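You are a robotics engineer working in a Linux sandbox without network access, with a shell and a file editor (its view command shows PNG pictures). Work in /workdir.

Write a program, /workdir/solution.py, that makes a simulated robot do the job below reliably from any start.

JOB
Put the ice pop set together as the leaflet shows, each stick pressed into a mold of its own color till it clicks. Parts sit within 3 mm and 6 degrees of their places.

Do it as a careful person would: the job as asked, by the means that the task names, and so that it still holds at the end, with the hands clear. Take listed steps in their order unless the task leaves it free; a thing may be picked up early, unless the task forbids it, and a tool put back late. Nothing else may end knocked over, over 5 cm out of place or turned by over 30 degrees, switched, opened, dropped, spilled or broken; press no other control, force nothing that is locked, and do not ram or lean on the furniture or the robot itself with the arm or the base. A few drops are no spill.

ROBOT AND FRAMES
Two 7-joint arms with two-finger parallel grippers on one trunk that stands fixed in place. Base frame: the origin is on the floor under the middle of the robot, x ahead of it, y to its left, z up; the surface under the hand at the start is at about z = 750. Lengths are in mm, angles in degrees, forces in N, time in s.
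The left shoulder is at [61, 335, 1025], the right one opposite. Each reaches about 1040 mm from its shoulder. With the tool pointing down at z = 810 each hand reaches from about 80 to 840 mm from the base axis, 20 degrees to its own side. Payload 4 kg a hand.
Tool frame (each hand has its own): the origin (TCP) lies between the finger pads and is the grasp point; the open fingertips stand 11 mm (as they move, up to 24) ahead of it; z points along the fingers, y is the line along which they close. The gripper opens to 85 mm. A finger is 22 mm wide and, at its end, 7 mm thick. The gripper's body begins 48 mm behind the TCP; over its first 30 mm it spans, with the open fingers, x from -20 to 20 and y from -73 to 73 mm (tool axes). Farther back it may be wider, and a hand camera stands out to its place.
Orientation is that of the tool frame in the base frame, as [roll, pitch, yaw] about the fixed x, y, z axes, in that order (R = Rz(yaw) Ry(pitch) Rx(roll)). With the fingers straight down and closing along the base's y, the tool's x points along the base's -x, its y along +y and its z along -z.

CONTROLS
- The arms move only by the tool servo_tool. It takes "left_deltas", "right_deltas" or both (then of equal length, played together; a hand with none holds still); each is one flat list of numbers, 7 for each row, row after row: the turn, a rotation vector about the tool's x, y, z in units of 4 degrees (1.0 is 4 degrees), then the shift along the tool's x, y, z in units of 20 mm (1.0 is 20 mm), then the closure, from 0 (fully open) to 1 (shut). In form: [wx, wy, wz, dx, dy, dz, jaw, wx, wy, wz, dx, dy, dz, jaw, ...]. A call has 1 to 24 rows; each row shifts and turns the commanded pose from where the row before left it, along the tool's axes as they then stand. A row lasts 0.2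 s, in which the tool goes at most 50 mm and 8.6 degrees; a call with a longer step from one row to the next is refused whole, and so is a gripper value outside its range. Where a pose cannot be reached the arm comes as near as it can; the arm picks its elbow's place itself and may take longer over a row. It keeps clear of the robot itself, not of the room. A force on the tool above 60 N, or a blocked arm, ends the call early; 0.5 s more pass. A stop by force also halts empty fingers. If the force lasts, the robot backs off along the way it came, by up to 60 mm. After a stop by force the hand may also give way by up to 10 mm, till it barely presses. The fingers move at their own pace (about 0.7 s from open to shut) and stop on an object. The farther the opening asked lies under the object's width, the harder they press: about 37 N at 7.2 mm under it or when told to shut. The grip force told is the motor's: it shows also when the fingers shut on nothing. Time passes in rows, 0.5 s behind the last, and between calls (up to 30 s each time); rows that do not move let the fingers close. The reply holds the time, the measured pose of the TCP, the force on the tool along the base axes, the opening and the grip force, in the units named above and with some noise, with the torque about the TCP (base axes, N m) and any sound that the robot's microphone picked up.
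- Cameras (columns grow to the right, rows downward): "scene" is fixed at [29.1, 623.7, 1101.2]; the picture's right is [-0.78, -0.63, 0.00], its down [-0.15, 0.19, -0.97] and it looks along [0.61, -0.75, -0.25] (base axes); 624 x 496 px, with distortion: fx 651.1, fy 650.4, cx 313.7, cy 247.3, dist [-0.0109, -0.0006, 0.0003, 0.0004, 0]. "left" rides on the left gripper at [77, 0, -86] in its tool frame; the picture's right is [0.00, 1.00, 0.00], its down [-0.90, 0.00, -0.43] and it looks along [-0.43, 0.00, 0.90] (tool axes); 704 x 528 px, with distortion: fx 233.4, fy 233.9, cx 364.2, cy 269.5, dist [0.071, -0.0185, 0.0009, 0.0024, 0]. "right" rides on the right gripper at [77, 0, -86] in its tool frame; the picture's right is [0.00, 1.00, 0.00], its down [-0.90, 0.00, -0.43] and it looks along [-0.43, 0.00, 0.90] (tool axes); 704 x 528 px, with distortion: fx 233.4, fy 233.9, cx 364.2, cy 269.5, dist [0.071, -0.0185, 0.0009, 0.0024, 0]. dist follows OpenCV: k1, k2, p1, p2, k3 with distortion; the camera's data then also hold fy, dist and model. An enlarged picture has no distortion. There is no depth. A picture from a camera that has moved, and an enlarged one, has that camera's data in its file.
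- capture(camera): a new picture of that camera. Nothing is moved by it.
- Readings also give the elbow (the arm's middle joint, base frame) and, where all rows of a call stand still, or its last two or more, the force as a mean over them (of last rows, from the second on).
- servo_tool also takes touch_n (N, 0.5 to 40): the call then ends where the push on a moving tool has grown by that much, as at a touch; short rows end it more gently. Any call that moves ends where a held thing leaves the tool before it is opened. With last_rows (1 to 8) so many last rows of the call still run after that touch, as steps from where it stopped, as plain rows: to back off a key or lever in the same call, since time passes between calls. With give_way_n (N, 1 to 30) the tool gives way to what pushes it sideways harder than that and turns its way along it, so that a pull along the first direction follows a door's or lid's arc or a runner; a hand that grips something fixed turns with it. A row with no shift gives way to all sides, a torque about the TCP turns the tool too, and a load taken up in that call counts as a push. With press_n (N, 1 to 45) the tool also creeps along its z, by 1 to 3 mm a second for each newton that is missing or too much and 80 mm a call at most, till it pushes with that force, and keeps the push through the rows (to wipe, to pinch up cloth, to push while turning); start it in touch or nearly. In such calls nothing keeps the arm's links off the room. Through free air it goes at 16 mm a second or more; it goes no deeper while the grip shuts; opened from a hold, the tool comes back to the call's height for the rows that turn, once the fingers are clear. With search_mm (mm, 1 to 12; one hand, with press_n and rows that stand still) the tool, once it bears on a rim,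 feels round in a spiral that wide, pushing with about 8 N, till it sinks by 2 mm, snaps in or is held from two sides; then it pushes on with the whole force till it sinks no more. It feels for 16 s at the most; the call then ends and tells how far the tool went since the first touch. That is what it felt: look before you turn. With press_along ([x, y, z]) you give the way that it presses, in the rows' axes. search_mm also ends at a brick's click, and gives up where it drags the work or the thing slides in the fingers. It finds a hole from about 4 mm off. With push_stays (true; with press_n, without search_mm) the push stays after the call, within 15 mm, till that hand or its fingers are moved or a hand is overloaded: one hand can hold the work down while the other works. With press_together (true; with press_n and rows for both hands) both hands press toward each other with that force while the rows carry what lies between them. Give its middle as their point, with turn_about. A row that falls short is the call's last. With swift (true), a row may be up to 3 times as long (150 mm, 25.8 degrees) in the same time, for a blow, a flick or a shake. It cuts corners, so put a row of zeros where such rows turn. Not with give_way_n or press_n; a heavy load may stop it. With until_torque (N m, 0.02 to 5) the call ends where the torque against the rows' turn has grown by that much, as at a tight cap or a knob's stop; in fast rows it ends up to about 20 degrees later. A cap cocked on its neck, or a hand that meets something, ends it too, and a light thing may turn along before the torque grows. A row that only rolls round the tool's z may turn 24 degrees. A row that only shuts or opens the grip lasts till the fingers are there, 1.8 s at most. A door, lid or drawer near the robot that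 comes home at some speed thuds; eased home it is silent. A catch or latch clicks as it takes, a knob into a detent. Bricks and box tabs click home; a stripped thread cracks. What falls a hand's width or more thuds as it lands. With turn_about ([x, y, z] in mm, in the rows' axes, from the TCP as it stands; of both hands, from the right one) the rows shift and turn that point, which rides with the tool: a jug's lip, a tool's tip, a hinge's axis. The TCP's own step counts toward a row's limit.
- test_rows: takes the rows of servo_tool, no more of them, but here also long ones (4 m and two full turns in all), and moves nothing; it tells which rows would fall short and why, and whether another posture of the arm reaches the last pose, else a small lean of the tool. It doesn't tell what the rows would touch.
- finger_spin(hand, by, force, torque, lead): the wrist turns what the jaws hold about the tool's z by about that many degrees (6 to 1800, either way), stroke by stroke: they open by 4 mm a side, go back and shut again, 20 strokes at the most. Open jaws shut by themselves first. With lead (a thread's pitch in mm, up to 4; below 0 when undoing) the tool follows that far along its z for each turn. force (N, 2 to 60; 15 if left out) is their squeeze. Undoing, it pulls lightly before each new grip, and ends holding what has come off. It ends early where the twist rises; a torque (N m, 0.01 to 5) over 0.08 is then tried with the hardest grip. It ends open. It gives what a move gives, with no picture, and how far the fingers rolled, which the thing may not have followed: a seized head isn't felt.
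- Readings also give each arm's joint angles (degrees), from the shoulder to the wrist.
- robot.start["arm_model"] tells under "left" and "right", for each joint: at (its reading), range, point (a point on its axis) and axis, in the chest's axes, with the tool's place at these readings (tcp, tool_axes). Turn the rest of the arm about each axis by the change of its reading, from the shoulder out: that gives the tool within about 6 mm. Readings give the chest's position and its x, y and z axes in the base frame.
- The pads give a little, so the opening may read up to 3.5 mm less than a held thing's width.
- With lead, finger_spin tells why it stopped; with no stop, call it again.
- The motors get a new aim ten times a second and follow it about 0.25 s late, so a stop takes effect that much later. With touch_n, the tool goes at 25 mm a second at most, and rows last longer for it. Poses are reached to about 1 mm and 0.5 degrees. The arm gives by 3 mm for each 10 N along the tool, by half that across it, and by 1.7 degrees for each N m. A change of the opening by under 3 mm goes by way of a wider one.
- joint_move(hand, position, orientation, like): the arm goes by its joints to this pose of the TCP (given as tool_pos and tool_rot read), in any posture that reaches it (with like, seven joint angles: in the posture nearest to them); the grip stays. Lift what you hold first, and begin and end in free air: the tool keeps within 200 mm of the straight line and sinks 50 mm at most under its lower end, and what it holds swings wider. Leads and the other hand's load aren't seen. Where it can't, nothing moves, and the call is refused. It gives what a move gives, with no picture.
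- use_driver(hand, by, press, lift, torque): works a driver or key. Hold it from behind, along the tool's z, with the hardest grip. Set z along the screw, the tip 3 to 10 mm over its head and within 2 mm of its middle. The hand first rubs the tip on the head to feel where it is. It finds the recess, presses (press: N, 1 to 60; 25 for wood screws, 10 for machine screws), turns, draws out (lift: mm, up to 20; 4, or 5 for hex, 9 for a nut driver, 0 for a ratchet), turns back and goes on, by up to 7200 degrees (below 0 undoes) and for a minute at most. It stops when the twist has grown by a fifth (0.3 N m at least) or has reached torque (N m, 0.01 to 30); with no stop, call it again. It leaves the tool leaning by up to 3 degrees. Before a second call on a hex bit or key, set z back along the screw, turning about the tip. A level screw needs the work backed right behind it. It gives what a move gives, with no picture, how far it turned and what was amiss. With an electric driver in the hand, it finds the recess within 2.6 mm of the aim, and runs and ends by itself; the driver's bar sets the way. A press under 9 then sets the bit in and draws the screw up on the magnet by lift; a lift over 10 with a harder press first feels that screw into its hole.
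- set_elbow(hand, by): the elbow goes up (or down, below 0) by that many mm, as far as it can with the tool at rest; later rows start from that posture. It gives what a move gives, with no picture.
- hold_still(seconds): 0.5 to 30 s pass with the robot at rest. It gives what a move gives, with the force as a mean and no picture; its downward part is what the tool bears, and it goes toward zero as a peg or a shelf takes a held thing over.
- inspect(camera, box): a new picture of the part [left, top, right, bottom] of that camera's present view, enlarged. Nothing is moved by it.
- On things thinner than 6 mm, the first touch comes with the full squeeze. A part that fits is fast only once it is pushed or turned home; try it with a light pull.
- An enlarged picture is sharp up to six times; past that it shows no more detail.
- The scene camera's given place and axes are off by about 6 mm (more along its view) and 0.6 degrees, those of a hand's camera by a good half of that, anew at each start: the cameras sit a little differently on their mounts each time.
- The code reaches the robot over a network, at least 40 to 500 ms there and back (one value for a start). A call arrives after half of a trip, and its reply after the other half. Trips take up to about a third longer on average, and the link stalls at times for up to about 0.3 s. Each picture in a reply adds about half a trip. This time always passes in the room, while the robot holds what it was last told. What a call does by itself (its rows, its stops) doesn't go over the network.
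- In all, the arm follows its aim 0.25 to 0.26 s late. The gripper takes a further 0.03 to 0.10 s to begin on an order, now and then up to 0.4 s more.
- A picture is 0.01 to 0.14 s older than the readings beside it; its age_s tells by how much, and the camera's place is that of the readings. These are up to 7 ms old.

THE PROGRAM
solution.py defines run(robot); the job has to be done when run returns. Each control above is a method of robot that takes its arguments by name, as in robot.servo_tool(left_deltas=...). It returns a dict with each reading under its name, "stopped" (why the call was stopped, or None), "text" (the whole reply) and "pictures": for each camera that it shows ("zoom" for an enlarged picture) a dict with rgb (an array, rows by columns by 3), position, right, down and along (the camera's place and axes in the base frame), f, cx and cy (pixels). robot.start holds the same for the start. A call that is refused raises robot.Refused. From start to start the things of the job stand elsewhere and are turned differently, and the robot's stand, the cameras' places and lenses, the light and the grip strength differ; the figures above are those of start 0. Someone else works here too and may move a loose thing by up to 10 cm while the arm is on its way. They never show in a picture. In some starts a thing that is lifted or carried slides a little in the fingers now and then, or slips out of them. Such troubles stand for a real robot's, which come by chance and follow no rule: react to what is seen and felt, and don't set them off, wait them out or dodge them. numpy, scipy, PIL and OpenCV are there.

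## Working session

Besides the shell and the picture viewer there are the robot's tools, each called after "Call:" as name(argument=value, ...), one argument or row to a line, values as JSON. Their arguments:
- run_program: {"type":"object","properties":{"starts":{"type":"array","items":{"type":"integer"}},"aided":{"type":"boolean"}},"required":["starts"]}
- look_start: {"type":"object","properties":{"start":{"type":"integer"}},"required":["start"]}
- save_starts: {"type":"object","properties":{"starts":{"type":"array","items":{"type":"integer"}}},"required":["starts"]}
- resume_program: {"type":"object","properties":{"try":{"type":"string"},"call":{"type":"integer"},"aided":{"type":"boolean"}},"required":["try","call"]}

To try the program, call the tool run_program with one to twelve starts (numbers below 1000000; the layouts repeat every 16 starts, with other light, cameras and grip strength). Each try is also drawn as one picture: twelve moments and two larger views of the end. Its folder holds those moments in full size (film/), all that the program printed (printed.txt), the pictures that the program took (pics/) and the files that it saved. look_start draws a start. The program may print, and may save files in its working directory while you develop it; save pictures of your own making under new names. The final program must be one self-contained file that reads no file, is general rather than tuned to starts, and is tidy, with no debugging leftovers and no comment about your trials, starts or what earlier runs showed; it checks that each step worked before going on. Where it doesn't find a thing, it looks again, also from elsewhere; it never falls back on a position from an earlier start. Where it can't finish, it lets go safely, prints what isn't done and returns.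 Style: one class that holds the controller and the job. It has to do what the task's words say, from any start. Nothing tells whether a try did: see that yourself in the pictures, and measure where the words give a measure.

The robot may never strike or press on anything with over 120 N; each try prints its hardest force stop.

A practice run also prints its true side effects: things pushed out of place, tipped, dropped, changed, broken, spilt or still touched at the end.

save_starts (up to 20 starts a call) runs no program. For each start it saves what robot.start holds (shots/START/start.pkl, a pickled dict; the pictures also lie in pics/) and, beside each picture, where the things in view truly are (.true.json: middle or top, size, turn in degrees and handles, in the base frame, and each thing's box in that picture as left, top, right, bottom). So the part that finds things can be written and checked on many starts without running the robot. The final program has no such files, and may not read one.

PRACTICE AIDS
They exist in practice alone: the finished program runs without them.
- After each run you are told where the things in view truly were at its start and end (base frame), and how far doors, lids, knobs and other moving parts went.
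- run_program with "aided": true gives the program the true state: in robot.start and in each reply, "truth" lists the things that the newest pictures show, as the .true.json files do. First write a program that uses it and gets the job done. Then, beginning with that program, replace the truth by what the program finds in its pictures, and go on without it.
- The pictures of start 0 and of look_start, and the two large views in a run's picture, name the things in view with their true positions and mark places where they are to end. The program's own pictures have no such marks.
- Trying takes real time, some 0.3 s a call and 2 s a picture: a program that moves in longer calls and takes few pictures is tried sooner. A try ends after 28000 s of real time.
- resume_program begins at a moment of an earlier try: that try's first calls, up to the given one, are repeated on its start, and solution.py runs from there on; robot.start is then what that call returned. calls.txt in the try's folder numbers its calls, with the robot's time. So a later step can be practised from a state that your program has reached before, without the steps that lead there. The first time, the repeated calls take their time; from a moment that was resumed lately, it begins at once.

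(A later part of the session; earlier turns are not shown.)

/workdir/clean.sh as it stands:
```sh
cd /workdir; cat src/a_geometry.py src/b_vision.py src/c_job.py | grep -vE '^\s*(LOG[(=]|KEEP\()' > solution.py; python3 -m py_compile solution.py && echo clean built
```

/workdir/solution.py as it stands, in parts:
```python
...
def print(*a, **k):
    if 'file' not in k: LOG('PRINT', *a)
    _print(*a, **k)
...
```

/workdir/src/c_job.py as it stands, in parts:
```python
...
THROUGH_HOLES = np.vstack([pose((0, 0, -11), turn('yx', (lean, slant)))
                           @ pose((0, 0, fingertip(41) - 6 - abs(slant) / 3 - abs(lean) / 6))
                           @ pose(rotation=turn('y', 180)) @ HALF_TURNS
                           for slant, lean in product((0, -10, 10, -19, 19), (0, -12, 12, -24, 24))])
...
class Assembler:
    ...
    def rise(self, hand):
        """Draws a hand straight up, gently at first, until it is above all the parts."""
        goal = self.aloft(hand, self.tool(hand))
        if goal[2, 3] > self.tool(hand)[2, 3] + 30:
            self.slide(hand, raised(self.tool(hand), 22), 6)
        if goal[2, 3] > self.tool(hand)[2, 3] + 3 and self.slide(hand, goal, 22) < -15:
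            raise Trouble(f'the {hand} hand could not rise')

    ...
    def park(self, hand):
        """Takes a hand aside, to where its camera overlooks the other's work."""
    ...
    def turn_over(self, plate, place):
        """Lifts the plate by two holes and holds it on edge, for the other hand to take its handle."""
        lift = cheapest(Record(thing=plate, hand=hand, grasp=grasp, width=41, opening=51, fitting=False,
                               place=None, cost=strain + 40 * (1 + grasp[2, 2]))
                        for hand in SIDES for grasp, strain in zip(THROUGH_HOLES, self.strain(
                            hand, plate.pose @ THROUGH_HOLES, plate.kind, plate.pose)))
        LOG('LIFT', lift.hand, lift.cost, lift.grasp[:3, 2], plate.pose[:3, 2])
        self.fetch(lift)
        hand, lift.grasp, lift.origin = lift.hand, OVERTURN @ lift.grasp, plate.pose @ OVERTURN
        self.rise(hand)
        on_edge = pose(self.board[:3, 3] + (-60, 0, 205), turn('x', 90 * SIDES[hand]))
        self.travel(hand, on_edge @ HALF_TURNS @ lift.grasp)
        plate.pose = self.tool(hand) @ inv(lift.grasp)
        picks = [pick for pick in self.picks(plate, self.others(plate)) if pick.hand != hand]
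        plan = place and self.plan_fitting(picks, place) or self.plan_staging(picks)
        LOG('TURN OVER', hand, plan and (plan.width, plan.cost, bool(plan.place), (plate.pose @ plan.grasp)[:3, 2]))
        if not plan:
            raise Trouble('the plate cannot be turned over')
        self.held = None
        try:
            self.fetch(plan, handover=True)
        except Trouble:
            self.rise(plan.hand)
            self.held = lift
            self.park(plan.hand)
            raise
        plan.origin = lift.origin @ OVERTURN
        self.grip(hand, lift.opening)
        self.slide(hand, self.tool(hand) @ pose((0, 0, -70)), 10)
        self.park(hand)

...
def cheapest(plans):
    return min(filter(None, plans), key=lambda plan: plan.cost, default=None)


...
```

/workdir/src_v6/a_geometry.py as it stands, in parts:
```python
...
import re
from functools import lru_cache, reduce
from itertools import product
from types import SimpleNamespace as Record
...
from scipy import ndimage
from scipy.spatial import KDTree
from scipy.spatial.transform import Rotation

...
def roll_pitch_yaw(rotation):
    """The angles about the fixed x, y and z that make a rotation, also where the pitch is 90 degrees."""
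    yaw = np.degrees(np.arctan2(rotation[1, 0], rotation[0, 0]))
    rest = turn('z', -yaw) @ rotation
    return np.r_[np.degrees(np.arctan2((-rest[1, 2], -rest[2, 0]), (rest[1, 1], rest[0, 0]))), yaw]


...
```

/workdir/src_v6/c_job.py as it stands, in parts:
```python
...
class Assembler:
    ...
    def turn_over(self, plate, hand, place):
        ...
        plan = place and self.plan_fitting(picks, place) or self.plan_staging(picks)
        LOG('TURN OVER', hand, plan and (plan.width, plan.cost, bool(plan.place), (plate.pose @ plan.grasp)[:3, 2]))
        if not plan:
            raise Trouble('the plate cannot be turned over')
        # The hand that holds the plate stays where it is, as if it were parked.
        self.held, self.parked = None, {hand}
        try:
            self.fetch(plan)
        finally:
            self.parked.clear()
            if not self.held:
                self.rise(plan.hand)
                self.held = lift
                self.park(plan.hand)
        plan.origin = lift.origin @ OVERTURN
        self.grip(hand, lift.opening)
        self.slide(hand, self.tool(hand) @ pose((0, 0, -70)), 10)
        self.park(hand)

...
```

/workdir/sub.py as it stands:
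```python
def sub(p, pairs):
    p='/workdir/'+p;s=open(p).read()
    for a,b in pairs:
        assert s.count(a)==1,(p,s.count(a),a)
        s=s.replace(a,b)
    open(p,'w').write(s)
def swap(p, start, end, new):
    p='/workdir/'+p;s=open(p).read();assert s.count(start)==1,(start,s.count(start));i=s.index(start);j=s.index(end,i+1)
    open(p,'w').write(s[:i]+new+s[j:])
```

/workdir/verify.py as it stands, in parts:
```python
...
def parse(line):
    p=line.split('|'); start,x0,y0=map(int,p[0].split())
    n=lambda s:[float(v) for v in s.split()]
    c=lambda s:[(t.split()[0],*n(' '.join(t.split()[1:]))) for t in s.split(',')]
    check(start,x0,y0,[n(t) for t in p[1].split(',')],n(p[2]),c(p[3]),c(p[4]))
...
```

View /workdir/runs/025_start69/film.png

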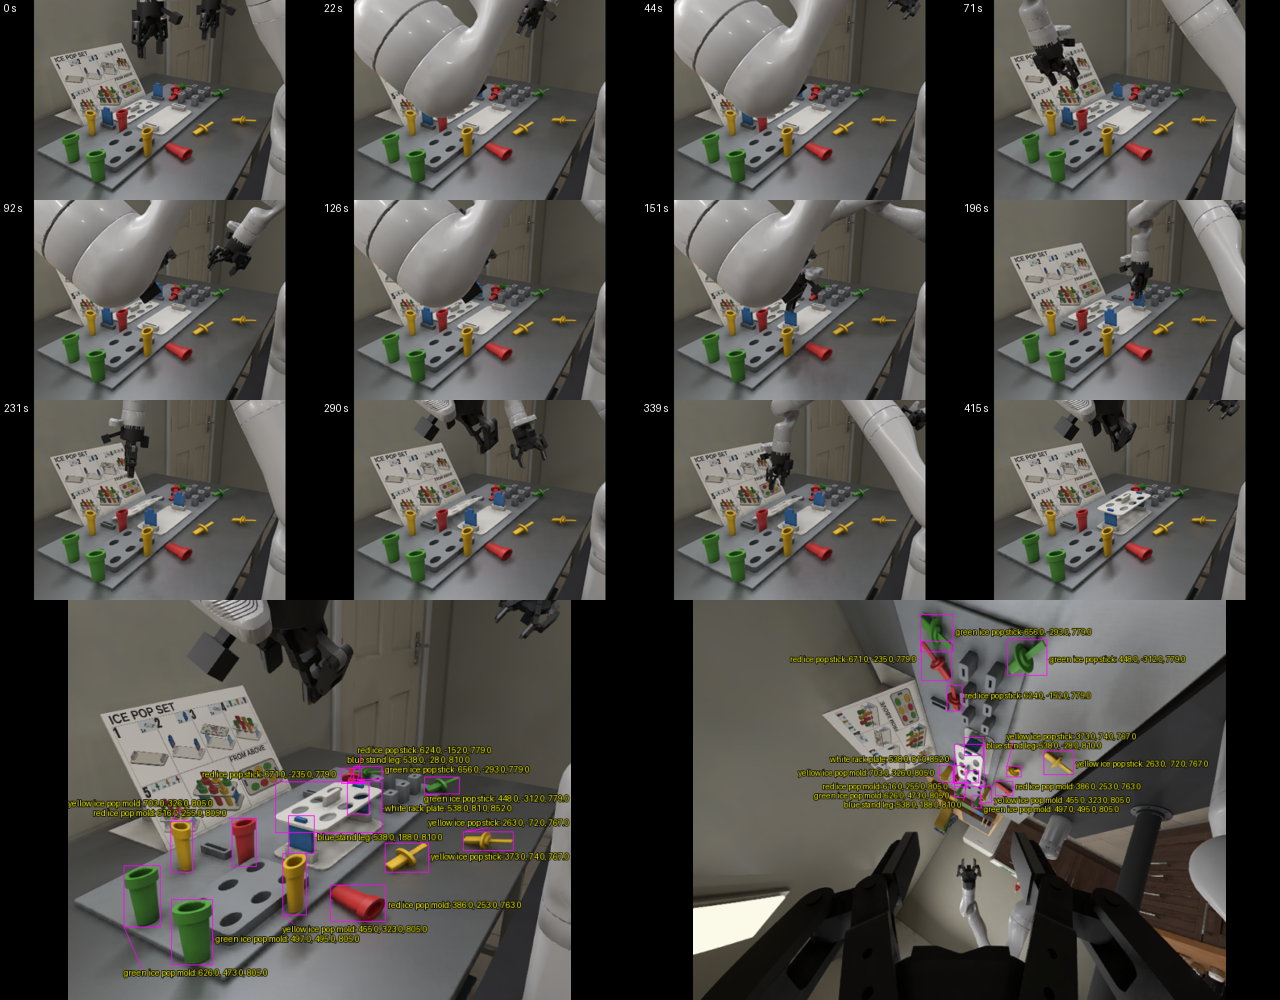

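```bash
cd /workdir && grep -v ' travel ' runs/025_start72/log.txt | sed -n '/PLAN white/,/FORCED DROP/p' | grep -vE "check (red|green|yellow)|\[\(" | cut -c1-260 | head -24; echo ======; grep -E 'PLAN|PRINT|width|before grasp|down|press|placed|in hand|base|  >|draw in' runs/025_start73/log.txt | cut -c1-230 | head -70
```

```text
216 #35 PLAN white plate [697.3  80.5 775.7] left 10 24 0.4 [ 0.3  0.  -1. ] [537.6  80.1 851.9] True 216.5
223 #36 before grasp 0.99 [-0.   0.   0.1  0.   0.7  0. ] err [-0.   0.4 -0.3] tilt 0/0
227 #36 down 11.6 [ -0.2   0.3  -0.3  -2.5   0.6 -11.4]
227 #36 PRINT the left hand met something on its way down; looking again
284 #48 check white foot True 0.94 err [-0.1  0.5  0.3] tilt 0/0
284 #48 check blue leg True 0.77 err [-0.7  0.6 -1.7] tilt 0/0
284 #48 check blue leg True 0.9 err [ 0.6  0.5 -1.4] tilt 1/0
284 #48 check white plate False 0.12 err [ 5.6 -1.3 -1.2] tilt 2/0
284 #48 white plate [732.   99.  763.8] 0.98
284 #48 white plate [732.  165.  763.8] 0.47
284 #48 white plate [729.   33.  763.8] 0.53
284 #48 white plate [747.  -30.  763.8] 0.16
284 #48 white plate [723.   96.  775.8] 0.98
284 #48 white plate [540.  351.  775.8] 0.29
284 #48 white plate [723.   33.  775.8] 0.57
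284 #48 white plate [723.  162.  775.8] 0.62
284 #48 white plate [540.  285.  775.8] 0.24
284 #48 white plate [537.  351.  794.8] 0.39
284 #48 white plate [537.  285.  794.8] 0.28
284 #48 white plate [537.  417.  794.8] 0.35
284 #48 white plate [711.   99.  794.8] 0.71
284 #48 white plate [540.  219.  794.8] 0.22
284 #48 white plate [546.  336.  851.8] 0.21
284 #48 white plate [774.  333.  851.8] 0.15
======
132 #25 PLAN blue leg [ 743.5 -244.5  802.9] right 8 22 0.3 [ 0.3  0.  -1. ] [587.5  38.1 810.2] True 131.9
146 #26 before grasp 0.88 [-0.  -0.  -1.8  0.9  0.5 -0. ] err [ 1.4  1.  -1.1] tilt 1/0
150 #26 down -1.1 [ 0.  -0.2  0.1  0.4 -0.   1.3]
152 #26 width 8.0 8
162 #28 in hand 0.96 [-0.5  0.4 -0.2 -1.  -0.5 -2.5] err [0.  0.2 0.8] tilt 1/1
162 #28 base 0.93 [-0.  -0.   0.  -0.6 -0.2  0. ] err [-0.4  0.7  0.1] tilt 0/0
169 #28 press 5.0 [0.4 0.3 5. ] [-0.5, 0.0, 0.8] False
169 #28   > servo_tool ['the right tool went since the first touch: [0.7, 1.0, -0.8]']
191 #30 placed 0.95 [-0.1  0.2  0.2  0.6 -0.3 -0.3] err [-0.1  0.4 -0.2] tilt 0/0
191 #30 PLAN blue leg [742.8 105.  804.1] right 8 22 1.2 [ 0.5  0.  -0.9] [ 587.3 -177.3  810. ] True 191.1
204 #31 before grasp 0.87 [ 0.   0.  -0.5 -0.5  0.  -0. ] err [-0.7  0.   0.1] tilt 0/0
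208 #31 down -1.2 [-0.1 -0.1  0.3  1.3 -1.1  0.7]
210 #31 width 8.1 8
214 #31   > joint_move ['heard: thud', 'stopped (right hand): the held thing left the tool; the commanded pose is now the measured one']
218 #31 PRINT the blue leg slipped out; looking again
276 #43 PLAN blue leg [ 639.9 -195.6  778.4] right 70 84 12.6 [0. 1. 0.] [398.   -9.8 753.9] False 275.9
297 #44 before grasp 0.96 [ 0.  -0.1 -0.   0.1  0.  -0.5] err [-0.8  0.8 -0.6] tilt 90/90
300 #44 down 0.8 [-0.  -0.   0.   0.1  0.7 -1. ]
302 #44 width 70.0 70
304 #44   > servo_tool ['stopped in row 2 (right hand): the held thing left the tool; the commanded pose is now the measured one']
305 #44 PRINT the blue leg slipped out; looking again
376 #56 PLAN blue leg [ 638.6 -192.7  779. ] right 70 84 7.7 [-0.3  1.   0. ] [398.  -69.8 753.9] False 375.5
390 #57 before grasp 0.96 [ 0.5 -0.8  0.   0.5  0.3 -0.3] err [-0.7  0.9 -1. ] tilt 89/90
394 #57 down 0.3 [ 0.  -0.  -0.1 -0.   0.4 -0.3]
396 #57 width 70.1 70
410 #59 in hand 0.97 [ 0.4 -2.3  0.2  1.  -0.  -0.5] err [ 0.1  0.4 -1.6] tilt 90/91
420 #59 PLAN blue leg [398.  -69.8 753.9] left 50 64 6.1 [ 0.   0.9 -0.5] [ 587.8 -177.3  810.3] True 420.1
438 #60 before grasp 0.96 [ 0.  -0.1 -0.  -0.1  0.   0.5] err [-0.4  0.1 -0.1] tilt 90/90
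442 #60 down 0.5 [ 0.1 -0.1  0.3  0.2 -0.1 -0.4]
445 #60 width 50.2 50
445 #60 draw in [59.9  0.   0. ] 30
446 #60   > servo_tool ['stopped in row 5 (left hand): the held thing left the tool; the commanded pose is now the measured one']
449 #60 PRINT the blue leg slipped out; looking again
522 #72 PLAN blue leg [445.3 -78.  753.8] left 50 64 10.1 [ 0.   0.9 -0.5] [ 587.2 -177.5  809.5] True 522.0
540 #73 before grasp 0.82 [ 0.   0.4  0.  -0.   0.  -1.1] err [ 0.4  0.2 -0.2] tilt 91/90
544 #73 down 0.2 [ 0.3  0.  -0.3 -0.2 -0.8 -0.1]
546 #73 width 50.0 50
560 #75 in hand 0.91 [-0.8  2.  -0.2 -0.7 -0.2 -0.5] err [-0.1  0.2 -0.1] tilt 2/1
560 #75 base 0.92 [-0.   0.   0.1  0.4 -0.3 -0. ] err [-0.8  0.1 -0.3] tilt 1/0
565 #75 press 17.7 [ 0.8 -1.3 17.7] [0.9, -0.5, 0.7] False
565 #75   > servo_tool ['the left tool went since the first touch: [0.0, 1.2, -17.0]', 'stopped in row 3 (left hand): it sank and bears again, or is held from two sides; the commanded pose is now the measured one']
575 #77 placed 0.97 [ 0.2 -0.5  0.4 -0.5 -0.3 -0.4] err [-0.4  0.4 -0.9] tilt 0/0
575 #77 PLAN white plate [747.4 -69.7 775.6] right 10 24 0.9 [-0.5  0.  -0.9] [586.4 -70.  851.7] True 575.0
592 #78 before grasp 0.98 [-0.   0.   0.  -0.2  0.  -0. ] err [-0.5  0.5 -0.4] tilt 1/0
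596 #78 down 0.4 [-0.1 -0.3 -0.1  0.3 -0.2 -0.3]
598 #78 width 10.1 10
607 #78 PRINT the white plate slipped out; looking again
725 #102 PLAN white plate [706.5 -69.3 796.7] right 56 70 1.8 [ 0.   0.5 -0.9] [586.9 -69.2 852.4] True 724.9
736 #103 before grasp 0.87 [-0.  -0.   0.1  0.2 -0.  -0. ] at [706.5 -69.5 796.6]
740 #103 down 0.6 [ 0.   0.   0.2  0.9  0.1 -0.5]
742 #103 width 0.0 56
754 #104 before grasp 0.95 [-0.   0.1 -0.1 -0.2 -0.5 -0.2] at [706.  -69.3 796.6]
760 #104 down -0.9 [-0.2 -0.1  0.4 -0.5  0.1  0.9]
762 #104 width 39.2 41
785 #104 down -0.2 [ 0.4  0.1 -0.  -0.1 -0.4  0.3]
787 #104 width 55.9 56
809 #106 in hand 0.97 [-1.5  1.5  1.3 -1.  -0.6 -0. ] err [-0.1  0.5 -0.3] tilt 2/2
809 #106 base 0.93 [ 0.   0.   0.2 -0.1 -1.2  0. ] err [-1.5  0.8  0.4] tilt 1/0
814 #106 press -0.6 [ 0.8 -0.8 -0.6] [1.0, 0.7, 2.7] False
819 #108 placed 0.97 [ 0.1 -0.1 -0.  -0.6 -1.4 -0.3] err [0.2 0.2 0.1] tilt 0/0
830 #108 PRINT Not done: yellow mold, red mold, red mold, green mold, green mold, yellow mold, red stick, yellow stick, green stick, green stick, red stick, yellow stick
```

```bash
cd /workdir && cat > e.py <<'E'
from sub import *
sub('src/c_job.py',[("""        except Trouble:
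            self.rise(plan.hand)
            self.held = lift
            self.park(plan.hand)
            raise
""","""        finally:
            if not self.held:
                self.rise(plan.hand)
                self.held = lift
                self.park(plan.hand)
"""),
("""        lift = cheapest(Record(thing=plate, hand=hand, grasp=grasp, width=41, opening=51, fitting=False,
                               place=None, cost=strain + 40 * (1 + grasp[2, 2]))
                        for hand in SIDES for grasp, strain in zip(THROUGH_HOLES, self.strain(
                            hand, plate.pose @ THROUGH_HOLES, plate.kind, plate.pose)))
""","""        lifts = []
        for hand in SIDES:
            strains = self.strain(hand, plate.pose @ THROUGH_HOLES, plate.kind, plate.pose)
            lifts += [Record(thing=plate, hand=hand, grasp=grasp, width=41, opening=51, fitting=False,
                             place=None, cost=strain + 40 * (1 + grasp[2, 2]))
                      for grasp, strain in zip(THROUGH_HOLES, strains)]
        lift = cheapest(lifts)
""")])
E
python3 e.py && sh clean.sh && awk 'length>104{print FILENAME": "FNR": "length}' solution.py; grep -nE 'LOG|KEEP|ERR|open\(|pickle|truth|sleep' solution.py; python3 -m pyflakes solution.py 2>&1 | head; wc -l solution.py; sed -n '/^# -* *colour\|^# -.* vision\|^# -.*seeing/,$p' solution.py | head -0; grep -vE '^\s*(LOG[(=]|KEEP\()' src/b_vision.py
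```

```text
clean built
solution.py: 33: 105
python3.13: No module named pyflakes
1731 solution.py


# ------------------------------------------------------------------------------- seeing

HAND = 1e4
CELL, PLAN_CORNER, PLAN_CELLS = 3, (150, -720), (240, 480)
# How far a part's three turns and three shifts may be off before a fit.
FREE, SEATED, PLACED = (10, 10, 10, 5, 5, 5), (1, 1, 3, 2, 2, 2), (1, 1, 8, 2, 2, 2)
LEVEL, NUDGED = (.1, .1, 3, 1.2, 1.2, .1), (.1, .1, .7, .7, .7, .1)
HELD_FLAT, HELD_ROUND = (1.2, 4, 1.2, 2, .5, 2), (4, 4, 4, 2, .5, 2)
COLOURED, UNSEEN = 130, 3


def part(kind, colour, frame):
    return Record(kind=kind, colour=colour, pose=frame, seated=False, moved=False, turned=False)


def bodies(parts):
    return [apply(thing.pose, body) for thing in parts for body in SOLIDS[thing.kind]]


def aimed(eye, target, heading):
    """The tool pose that puts the camera at the eye, with the target clear of the fingers."""
    z = unit(np.subtract(target, eye))
    y = unit(np.cross(z, turn('z', heading)[:, 0]))
    rotation = np.array([np.cross(y, z), y, z]).T @ turn('y', 14)
    return pose(eye - rotation @ MOUNT[:3, 3], rotation)


def colour_maps(rgb):
    """How clearly each pixel has each of the set's colours, in bytes; for white, its brightness."""
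    image = cv2.GaussianBlur(rgb.astype('f4'), (0, 0), .7)
    some = image[::6, ::6].reshape(-1, 3) + 1
    grey = some[np.argsort(np.ptp(some, axis=1) / some.max(1) + (some.max(1) < 50))[:len(some) // 2]]
    image /= np.median(grey / grey.mean(1, keepdims=True), axis=0)
    hue, saturation, value = cv2.split(cv2.cvtColor(image, cv2.COLOR_RGB2HSV))
    saturation *= value / (value + 15)
    maps = {name: 255 * np.minimum(saturation / full, 1)
            * np.clip((28 - abs((hue - middle + 180) % 360 - 180)) / 10, 0, 1)
            for name, (middle, full) in HUES.items()}
    maps['white'] = np.minimum(image.min(2), 255)
    return {name: layer.astype('u1') for name, layer in maps.items()}


def screened(view):
    """The pixels that show a coloured part."""
    return np.max([view.maps[name] for name in HUES], 0) > COLOURED


def lens(view):
    return np.array([[view.f, 0, view.centre[0]], [0, view.f, view.centre[1]], [0, 0, 1]])


def project(view, points):
    local = (points - view.pose[:3, 3]) @ view.pose[:3, :3]
    depth = np.maximum(local[..., 2:], 1)
    return view.centre + view.f * local[..., :2] / depth, depth[..., 0]


def sample(image, pixels, outside):
    flat = pixels.astype('f4').reshape(-1, pixels.shape[-2], 2)
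    return cv2.remap(image.astype('f4', copy=False), flat, None, cv2.INTER_LINEAR,
                     borderValue=outside).reshape(pixels.shape[:-1])


def cover(view, solids):
    """For each pixel, the top of the highest solid that it may show; the hands top them all."""
    layers = sorted(((body[..., 2].max(), body) for body in solids), key=lambda layer: layer[0])
    image = np.zeros(view.maps['white'].shape, 'f4')
    for top, body in layers + [(HAND, body) for body in view.hands]:
        pixels, depth = project(view, body.reshape(-1, 3))
        if depth.max() > 1:
            hull = cv2.convexHull(np.clip(pixels, -2e4, 2e4).astype('i4'))
            cv2.fillConvexPoly(image, hull, float(top))
            cv2.polylines(image, [hull], True, float(top), 3 + int(2 * view.f / depth.mean()))
    return image


def outline(view, thing):
    """Points on a part's outline in a view, and the ways out of the part there in the picture."""
    if thing.kind in RIMS:
        loops = [apply(thing.pose, rim[::-1]) for rim in RIMS[thing.kind]]
    else:
        loops = [body.reshape(-1, 3) for body in bodies([thing])]
        loops = [loop[cv2.convexHull(project(view, loop)[0].astype('f4'), returnPoints=False)[:, 0]]
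                 for loop in loops]
    corners = [project(view, loop)[0] for loop in loops]
    outward = [unit(np.roll(loop, -1, 0) - loop)[:, ::-1] * (1, -1) for loop in corners]
    points, ways = [], []
    for index, loop in enumerate(loops):
        spots, edge = along_loop(loop, 4 if thing.kind in RIMS else 2.5)
        pixels, depth = project(view, spots)
        shown = np.ones(len(spots), bool)
        for other in range(0 if thing.kind in RIMS else len(loops)):
            if other != index:
                beyond = pixels @ outward[other].T - (outward[other] * corners[other]).sum(1)
                shown &= beyond.max(1) > .6 * view.f / depth
        points.append(spots[shown])
        ways.append(outward[index][edge[shown]])
    return np.vstack(points), np.vstack(ways)


def edges(view, thing, covered, reach):
    """Seeks the picture's edge across each visible point of a part's outline.

    Gives the points, the way in space that moves each across its edge, and how far that edge
    is in mm (nan where none lies within reach). In a far view both are scaled down.
    """
    points, ways = outline(view, thing)
    pixels, depth = project(view, points)
    facing = thing.kind not in RIMS or (inv(thing.pose) @ view.pose)[2, 3] > 0
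    shown = facing & (sample(covered, pixels, HAND) < points[:, 2] + 3)
    points, ways, pixels, depth = points[shown], ways[shown], pixels[shown], depth[shown]
    if not len(points):
        return points, points, depth
    weight = min(330 / np.median(depth), 1)
    span = np.clip(reach / weight * view.f / np.median(depth), 2.5, 80)
    steps = np.arange(-span - 1, span + 1.01, .5)
    line = sample(view.maps[thing.colour], pixels[:, None] + steps[:, None] * ways[:, None], np.nan)
    drop, steps = np.nan_to_num(line[:, :-4] - line[:, 4:]), steps[2:-2]
    crests = drop[:, 1:-1] * (drop[:, 1:-1] >= np.maximum(drop[:, :-2], drop[:, 2:]))
    peak = 1 + (crests * np.exp(-.5 * (steps[1:-1] / span) ** 2)).argmax(1)
    before, top, after = (drop[np.arange(len(peak)), peak + k] for k in (-1, 0, 1))
    offset = steps[peak] + (before - after) / np.minimum(before - 2 * top + after, -1e-3) / 4
    found = (top > (9 if thing.colour == 'white' else 32)) & (top >= np.maximum(before, after))
    across = np.c_[ways, -(ways * (pixels - view.centre)).sum(1) / view.f] @ view.pose[:3, :3].T
    return points, weight * across, weight * np.where(found, offset * depth / view.f, np.nan)


def leverage(frame, points, across):
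    """How a small motion in a frame's axes moves points across their edges."""
    across = across @ frame[:3, :3]
    return np.c_[np.radians(np.cross(apply(inv(frame), points), across)), across]


def robust_step(rows, offsets, scale, spread, drift):
    """The motion that best closes the offsets, with outliers weighed down and a pull to the start."""
    rows, offsets = rows[np.isfinite(offsets)], offsets[np.isfinite(offsets)]
    step, pull = np.zeros(len(spread)), 1 / np.square(spread)
    for _ in range(4):
        weighed = rows.T / (1 + ((offsets - rows @ step) / scale) ** 2) / (3 * scale) ** 2
        step = np.linalg.solve(weighed @ rows + np.diag(pull), weighed @ offsets - pull * drift)
    return step


def refine(thing, sights, spread, axes=np.eye(3), reaches=(7, 5, 4, 3, 2, 1.5, 1, 1)):
    """Fits a part's pose to its outline in some views, each given with its cover.

    The spread is how far each turn and shift, in the given axes, may be off. Gives the share
    of the outline that fits; one that can hardly be seen counts as fitting by half.
    """
    drift = np.zeros(6)
    for reach in reaches:
        points, across, offsets = map(np.concatenate, zip(*(
            edges(view, thing, covered, reach) for view, covered in sights)))
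        frame = pose(thing.pose[:3, 3], axes)
        step = robust_step(leverage(frame, points, across), offsets, reach / 3, spread, drift)
        thing.pose = frame @ motion(step) @ inv(frame) @ thing.pose
        drift += step
    return ((abs(offsets) < 1.5).sum() + 4) / (len(offsets) + 8)


def calibrate(views, things, mounts):
    """Fits the cameras' mounts together with the poses of some level parts."""
    spread = np.r_[np.tile((1, 1, 1, 5, 5, 8), len(mounts)),
                   np.tile((.02, .02, 5, 10, 10, 1), len(things))]
    drift = np.zeros(len(spread))
    for reach in (12, 10, 8, 6, 4, 3, 2, 1.5, 1, 1):
        rows, offsets = [], []
        for view in views:
            covered, mount = cover(view, []), list(mounts).index(view.hand)
            for index, thing in enumerate(things, len(mounts)):
                points, across, offset = edges(view, thing, covered, reach)
                row = np.zeros((len(points), len(spread)))
                row[:, 6 * mount:6 * mount + 6] = -leverage(view.pose, points, across)
                row[:, 6 * index:6 * index + 6] = leverage(thing.pose, points, across)
                rows.append(row)
                offsets.append(offset)
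        step = robust_step(np.vstack(rows), np.concatenate(offsets), reach / 4, spread, drift)
        drift += step
        moves = iter(motion(step.reshape(-1, 6)))
        for hand in mounts:
            mounts[hand] = mounts[hand] @ next(moves)
        for thing in things:
            thing.pose = thing.pose @ next(moves)
        for view in views:
            view.pose = view.tool @ mounts[view.hand]
    return np.mean(abs(np.concatenate(offsets)) < 1)


def plan_view(view, image, height, outside=0):
    """A picture laid out on the plan's grid, as if all that it shows lay at one height."""
    grid = np.transpose([(0, CELL, 0, 0), (CELL, 0, 0, 0), (*PLAN_CORNER, height, 1)])
    warp = lens(view) @ inv(view.pose)[:3] @ grid
    return cv2.warpPerspective(image, warp, PLAN_CELLS[::-1], borderValue=outside,
                               flags=cv2.INTER_LINEAR | cv2.WARP_INVERSE_MAP)


def peaks(values, size, least):
    """The cells that top their surroundings, highest first."""
    cells = np.argwhere((values == ndimage.maximum_filter(values, size)) & (values > least))
    return cells[np.argsort(-values[tuple(cells.T)])]


def bright_patches(kind, sights, height):
    """The likeliest level poses of the foot or the plate with its middle at a height."""
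    top, total, count = height + RIMS[kind][0][0, 2], 0, .1
    for view, covered in sights:
        shown = plan_view(view, covered, top, HAND) < top + 3
        brightness = np.log(view.maps['white'] + np.float32(10))
        total += shown * plan_view(view, brightness - np.median(brightness), top)
        count += shown
    seen = (count > 1).astype('f4')
    plan = seen * (total / count).astype('f4')
    plan -= cv2.GaussianBlur(plan, (0, 0), 6) / (cv2.GaussianBlur(seen, (0, 0), 6) + .01)
    plan = seen * np.clip(plan, -.15, .15)
    best, yaws = np.zeros((2, *PLAN_CELLS))
    for yaw in range(-180, 0, 3):
        shape = np.zeros((111, 111), 'f4')
        for index, rim in enumerate(RIMS[kind]):
            corners = (rim @ turn('z', yaw).T)[:, 1::-1] / CELL + 55
            cv2.fillPoly(shape, [(16 * corners).astype('i4')], float(index == 0), shift=4)
        shape -= cv2.GaussianBlur(shape, (0, 0), 6)
        match = cv2.filter2D(plan, -1, shape, borderType=cv2.BORDER_CONSTANT)
        yaws[match > best], best = yaw, np.maximum(best, match)
    return [pose((*PLAN_CORNER + CELL * cell, height), turn('z', yaws[tuple(cell)]))
            for cell in peaks(best, 21, 0)[:5]]


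def find_white(kind, views, heights, apart=None):
    """The foot or the plate where its outline best fits the views, apart from the other of them."""
    sights = [(view, np.maximum(cover(view, []), HAND * ndimage.maximum_filter(screened(view), 5)))
              for view in views]
    best, guess = 0, pose()
    for frame in (frame for height in heights for frame in bright_patches(kind, sights, height)):
        if apart is None or norm(frame[:3, 3] - apart.pose[:3, 3]) > 60:
            fits = [refine(part(kind, 'white', frame), [sight], FREE)
                    for sight in showing(sights, frame[:3, 3])[:4]]
            if sum(fits) / max(len(fits), 3) > best:
                best, guess = sum(fits) / max(len(fits), 3), frame
    return part(kind, 'white', guess)


def find_leaning(sights, foot):
    """The plate where its outline best fits the views, of the ways it can lean on the legs."""
    def score(plate):
        offsets = [edges(view, plate, covered, 5)[2] for view, covered in sights]
        return np.mean(abs(np.concatenate(offsets + [[np.nan] * 50])) < 4)

    sights, plates = showing(sights, foot[:3, 3]), []
    for side, tilt, x, yaw in product((0, 180), range(44, 75, 7), range(-60, 61, 12), (-7, 0, 7)):
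        edge = pose((x, 25 + 76 / np.tan(np.radians(tilt)), -13), turn('xz', (-tilt, yaw)))
        frame = foot @ pose(rotation=turn('z', side)) @ edge @ pose((0, -57, 14))
        plates.append(part('plate', 'white', frame))
    likeliest = sorted(plates, key=score)[-8:]
    return max(likeliest, key=lambda plate: refine(plate, sights, FREE) if sights else 0)


def seeds(views, solids, known, board):
    """For each colour, the places on the table where most views show it, apart from known parts."""
    levels = board[2, 3] + np.arange(-21, 135, 2 * CELL)
    ayes = np.zeros((len(levels), *PLAN_CELLS, len(HUES)), 'u1')
    noes = np.zeros_like(ayes)
    for view in views:
        covered = cover(view, solids + bodies(known))
        colours = np.dstack([(view.maps[name] > COLOURED) & (cover(view, bodies(
            thing for thing in known if thing.colour == name)) == 0) for name in HUES]).astype('u1')
        covered[screened(view)] = HAND
        for index, height in enumerate(levels):
            ayes[index] += plan_view(view, colours, height)
            noes[index] += (plan_view(view, covered, height, HAND) < height + 3)[..., None]
    places = {}
    for index, colour in enumerate(HUES):
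        votes = ayes[..., index].astype('f4')
        doubts = 4 * noes[..., index] + .7 * (ayes.max(-1) > 0) + .8 * (ayes.sum(-1, 'u1') - votes)
        votes /= votes + doubts + 1
        votes = (ndimage.gaussian_filter(votes, (1, 2, 2), mode='constant')
                 - ndimage.uniform_filter(votes, (1, 27, 27)))
        cells = peaks(votes, (5, 7, 7), .12)
        points = np.c_[PLAN_CORNER + CELL * cells[:, 1:], levels[cells[:, 0]]]
        x, y, _ = apply(inv(board), points).T
        places[colour] = points[(abs(x) < 615) & (y < 245)]
    return places


@lru_cache(None)
def silhouettes(kind):
    """Points on a part's outline as seen from each polar angle and bearing, ten degrees apart."""
    table = np.ones((19, 10, 4, 36), 'f4')
    for polar, bearing in product(range(19), range(10)):
        camera = pose(rotation=turn('ZY', (10 * bearing, 10 * polar + 180))) @ pose((0, 0, -350))
        points = outline(Record(pose=camera, f=1, centre=0), part(kind, None, pose()))[0]
        table[polar, bearing, :3] = points[np.linspace(0, len(points) - 1, 36).astype(int)].T
    return table


@lru_cache(None)
def attitudes():
    return turn('ZXZ', [(yaw, tilt, roll) for tilt in range(0, 181, 15) for roll in range(0, 180, 30)
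                        for yaw in np.arange(0, 360, 15 / max(np.sin(np.radians(tilt)), .01))])


def misfit_map(view, covered, colour, seed):
    """For each pixel, how badly the outline of a part of that colour near the seed would lie there.

    The first layer holds where the outline shows; the second is the height below which it is hidden.
    """
    mask = (view.maps[colour] > COLOURED).astype('u1')
    size = project(view, seed)[1] / view.f
    inward, outward = (size * cv2.distanceTransform(m, cv2.DIST_L2, 3) for m in (mask, 1 - mask))
    cost = np.minimum(inward, 6) + np.minimum(outward, 10)
    hidden = np.where(mask | (outward < UNSEEN), 0, np.where(screened(view), HAND, covered))
    return np.dstack([np.where(covered < HAND, cost, UNSEEN), hidden]).astype('f4')


def misfit(kind, frames, maps):
    """How badly a part's outline fits the views' misfit maps, for each of many poses."""
    total = 0
    for view, layers in maps:
        eye = unit(((view.pose[:3, 3] - frames[:, None, :3, 3]) @ frames[:, :3, :3])[:, 0])
        angles = np.degrees([np.arccos(eye[:, 2]), np.arctan2(abs(eye[:, 1]), abs(eye[:, 0]))])
        camera = (np.vstack([lens(view) @ inv(view.pose)[:3], (0, 0, 1, 0)]) @ frames).astype('f4')
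        camera[..., :2] *= np.where(eye[:, None, :2] < 0, -1, 1)
        points = camera @ silhouettes(kind)[tuple(np.rint(angles / 10).astype(int))]
        x, y, depth, height = points.swapaxes(0, 1)
        cost, hidden = cv2.split(cv2.remap(layers, x / depth, y / depth, cv2.INTER_NEAREST,
                                           borderValue=(UNSEEN, 0)))
        total += np.where(height < hidden, UNSEEN, cost).mean(1)
    return total / len(maps)


def likeliest_pose(kind, maps, seed, floor):
    """The least misfit of a part round a seed point and above a floor, and the pose that has it."""
    random, half = np.random.default_rng(0), surface(kind, 8)[:, 2].max()
    trials = pose(seed, attitudes())[:, None] @ pose([(0, 0, z) for z in range(-30, 31, 10)])
    for size, keep in zip(np.geomspace(1, .15, 12), (60, 45, 30, 24, 20, 16, 12, 10, 8, 6, 4, 2)):
        costs = misfit(kind, trials.reshape(-1, 4, 4), maps).reshape(trials.shape[:2])
        costs += np.maximum(floor - 3 - trials[..., 2, 3] + half * abs(trials[..., 2, 2]), 0) / 5
        order = np.argsort(costs.min(1))[:keep]
        frames = trials[order, costs.argmin(1)[order]]
        steps = random.normal(size=(40, 6)) * (7, 7, 16, 4, 4, 4) * size
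        trials = frames[:, None] @ motion(np.vstack([np.zeros(6), steps]))
    return costs.min(), frames[0]


def showing(sights, point):
    """Those of the views with their covers that have a point in the picture."""
    near = sorted(sights, key=lambda sight: norm(sight[0].pose[:3, 3] - point))
    return [(view, covered) for view, covered in near
            if sample(covered, project(view, point[None])[0], HAND)[0] < HAND][:6]


def is_new(thing, known):
    return all(norm(thing.pose[:3, 3] - other.pose[:3, 3]) > 14 for other in known)


def find_coloured(views, solids, known, missing, board, least_fit):
    """Finds missing parts, given as (kind, colour), among known solids and parts."""
    sights = [(view, cover(view, solids + bodies(known))) for view in views]
    found, missing = [], list(missing)
    for colour, places in seeds(views, solids, known, board).items():
        for seed in places[:10]:
            kinds = sorted({kind for kind, hue in missing if hue == colour})
            near = showing(sights, seed)
            if not kinds or len(near) < 2 or any(
                    norm(apply(thing.pose, surface(thing.kind, 8)) - seed, axis=1).min() < 14
                    for thing in found if thing.colour == colour):
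                continue
            maps = [(view, misfit_map(view, covered, colour, seed)) for view, covered in near]
            x, y, _ = apply(inv(board), seed[None])[0]
            floor = board[2, 3] - (13 if abs(x) < 365 and -45 < y < 195 else 25)
            guesses = [(*likeliest_pose(kind, maps, seed, floor), kind) for kind in kinds]
            _, frame, kind = min(guesses, key=lambda guess: guess[0])
            thing = part(kind, colour, frame)
            fit = refine(thing, near, FREE)
            if fit > least_fit and is_new(thing, known + found):
                lay_flat(thing, near, fit)
                found.append(thing)
                missing.remove((thing.kind, colour))
    return found


def lie(thing):
    """How far a part is rolled off its flat side, and how far it is tilted from upright."""
    x, y, z = thing.pose[2, :3]
    return np.degrees([np.arctan(x / (y + 1e-9)), np.arctan2(np.hypot(x, y), z)])


def lay_flat(thing, sights, fit):
    """Rolls a lying part, round enough to hide a slight roll, onto its flat side if that fits too."""
    roll, tilt = lie(thing)
    if (thing.kind == 'mold' and abs(roll) < 10 and abs(tilt - 90) < 12
            or thing.kind == 'stick' and abs(roll) < 5 and abs(tilt - 104) < 2.5):
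        flat = part(thing.kind, thing.colour, thing.pose @ pose(rotation=turn('z', -roll)))
        if refine(flat, sights, NUDGED, reaches=(2, 1.5, 1)) > fit - .03:
            thing.pose = flat.pose


def find_held(thing, sights, tool):
    """Fits a part to where the fingers had it, or to where it has slid or rolled between them."""
    pads, expected, frames = tool @ pose((0, 0, 12)), thing.pose, []
    spread = HELD_ROUND if thing.kind == 'mold' else HELD_FLAT
    fit = refine(thing, sights, spread, tool[:3, :3])
    if fit < .8:
        white = thing.kind in RIMS
        angles, shifts = (range(-12, 13, 12), range(-10, 11, 10)) if white else (
            range(-180, 180, 6), range(-24, 25, 4))
        slides = np.array(list(product([0], angles, [0], shifts, [0], shifts)))
        frames = pads @ motion(slides) @ inv(pads) @ expected
        if not white:
            maps = [(view, misfit_map(view, covered, thing.colour, expected[:3, 3]))
                    for view, covered in sights]
            costs = misfit(thing.kind, frames, maps) + norm(slides, axis=1) / 200
            frames = frames[np.argsort(costs)[:6]]
    if thing.kind == 'mold' and fit < .9:
        frames = [*frames, *expected @ pose(rotation=turn('z', (15, -15, 33, -33, 55, -55, 90)))]
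    for frame in frames:
        slid = part(thing.kind, thing.colour, frame)
        better = refine(slid, sights, spread, tool[:3, :3])
        if better > fit + .05:
            fit, thing.pose = better, slid.pose
    return fit


def read_panel(view, page):
    """The colours of the six molds in the leaflet's view from above, or None if it is unclear."""
    grid = np.stack(np.meshgrid(np.arange(0., 240), np.arange(0., 150), 0), -1)[:, :, 0]
    pixels = project(view, apply(page, grid))[0]
    colours = [name for name in HUES if name != 'blue']
    maps = np.array([cv2.blur(sample(view.maps[name], pixels, 0), (13, 7)) for name in colours])
    spots, gaps = (np.array([np.roll(maps, (-round(y * down), -round(x * .535)), (1, 2))
                             for x, y in HOLES]) for down in (.5, 0))
    match = spots.max(1).min(0) - gaps.max((0, 1))
    row, column = np.unravel_index(match.argmax(), match.shape)
    layout = [colours[index] for index in spots[:, :, row, column].argmax(1)]
    return layout if match.max() > 70 and sorted(layout) == sorted(2 * colours) else None
```

```bash
cd /workdir && cat > e.py <<'E'
from sub import *
sub('src/a_geometry.py',[('"""The angles about the fixed x, y and z that make a rotation, also where the pitch is 90 degrees."""','"""The angles about the fixed x, y and z that make a rotation, also at a pitch of 90 degrees."""')])
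E
python3 e.py && sh clean.sh && awk 'length>104{print FILENAME": "FNR": "length}' solution.py; python3 - <<'E'
import ast,builtins,re
src=open('/workdir/solution.py').read();t=ast.parse(src)
defs=[n.name for n in ast.walk(t) if isinstance(n,(ast.FunctionDef,ast.ClassDef))]+[x.id for n in t.body if isinstance(n,ast.Assign) for tg in n.targets for x in ast.walk(tg) if isinstance(x,ast.Name)]+[a.asname or a.name for n in t.body if isinstance(n,(ast.Import,ast.ImportFrom)) for a in n.names]
print('unused',[d for d in defs if len(re.findall(r'\b'+d+r'\b',src))<2])
stored={n.id for n in ast.walk(t) if isinstance(n,ast.Name) and isinstance(n.ctx,ast.Store)}|{a.arg for n in ast.walk(t) if isinstance(n,ast.arguments) for a in n.args+n.kwonlyargs+[x for x in (n.vararg,n.kwarg) if x]}|set(defs)|set(dir(builtins))|{n.name for n in ast.walk(t) if isinstance(n,ast.ExceptHandler)}
print('undefined',{n.id for n in ast.walk(t) if isinstance(n,ast.Name)}-stored)
for f in ast.walk(t):
    if isinstance(f,ast.FunctionDef):
        s={n.id for n in ast.walk(f) if isinstance(n,ast.Name) and isinstance(n.ctx,ast.Store)}|{a.arg for a in f.args.args};l={n.id for n in ast.walk(f) if isinstance(n,ast.Name) and isinstance(n.ctx,ast.Load)}
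        if s-l-{'_','self'}: print(f.name,s-l-{'_','self'})
E
cp solution.py sol_026.py; cp -r src src_v7; md5sum solution.py
```

```text
clean built
unused ['__init__', 'reduce', 'KDTree']
undefined set()
96675c10c6b1ad62ac18bfc6b4be08e8  solution.py
```

```bash
cd /workdir && cat > e.py <<'E'
from sub import *
sub('src/a_geometry.py',[('from functools import lru_cache, reduce\n','from functools import lru_cache\n'),('from scipy.spatial import KDTree\n','')])
E
python3 e.py && sh clean.sh && head -18 solution.py && python3 -c "import solution" && cp solution.py sol_026.py && rm -rf src_v7 && cp -r src src_v7 && md5sum solution.py
```

```text
clean built
"""Puts the ice pop set together in the leaflet's order: legs, rack plate, molds, sticks.

Poses are 4x4 matrices in millimetres. A part's own frame lies in its middle, with z up as
it stands in the finished set and x along its wider side.
"""
import re
from functools import lru_cache
from itertools import product
from types import SimpleNamespace as Record

import cv2
import numpy as np
from numpy.linalg import inv, norm
from scipy import ndimage
from scipy.spatial.transform import Rotation


# ---------------------------------------------------------------------------- geometry
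a4f75fd479fd85c01a936dbbec815651  solution.py
```

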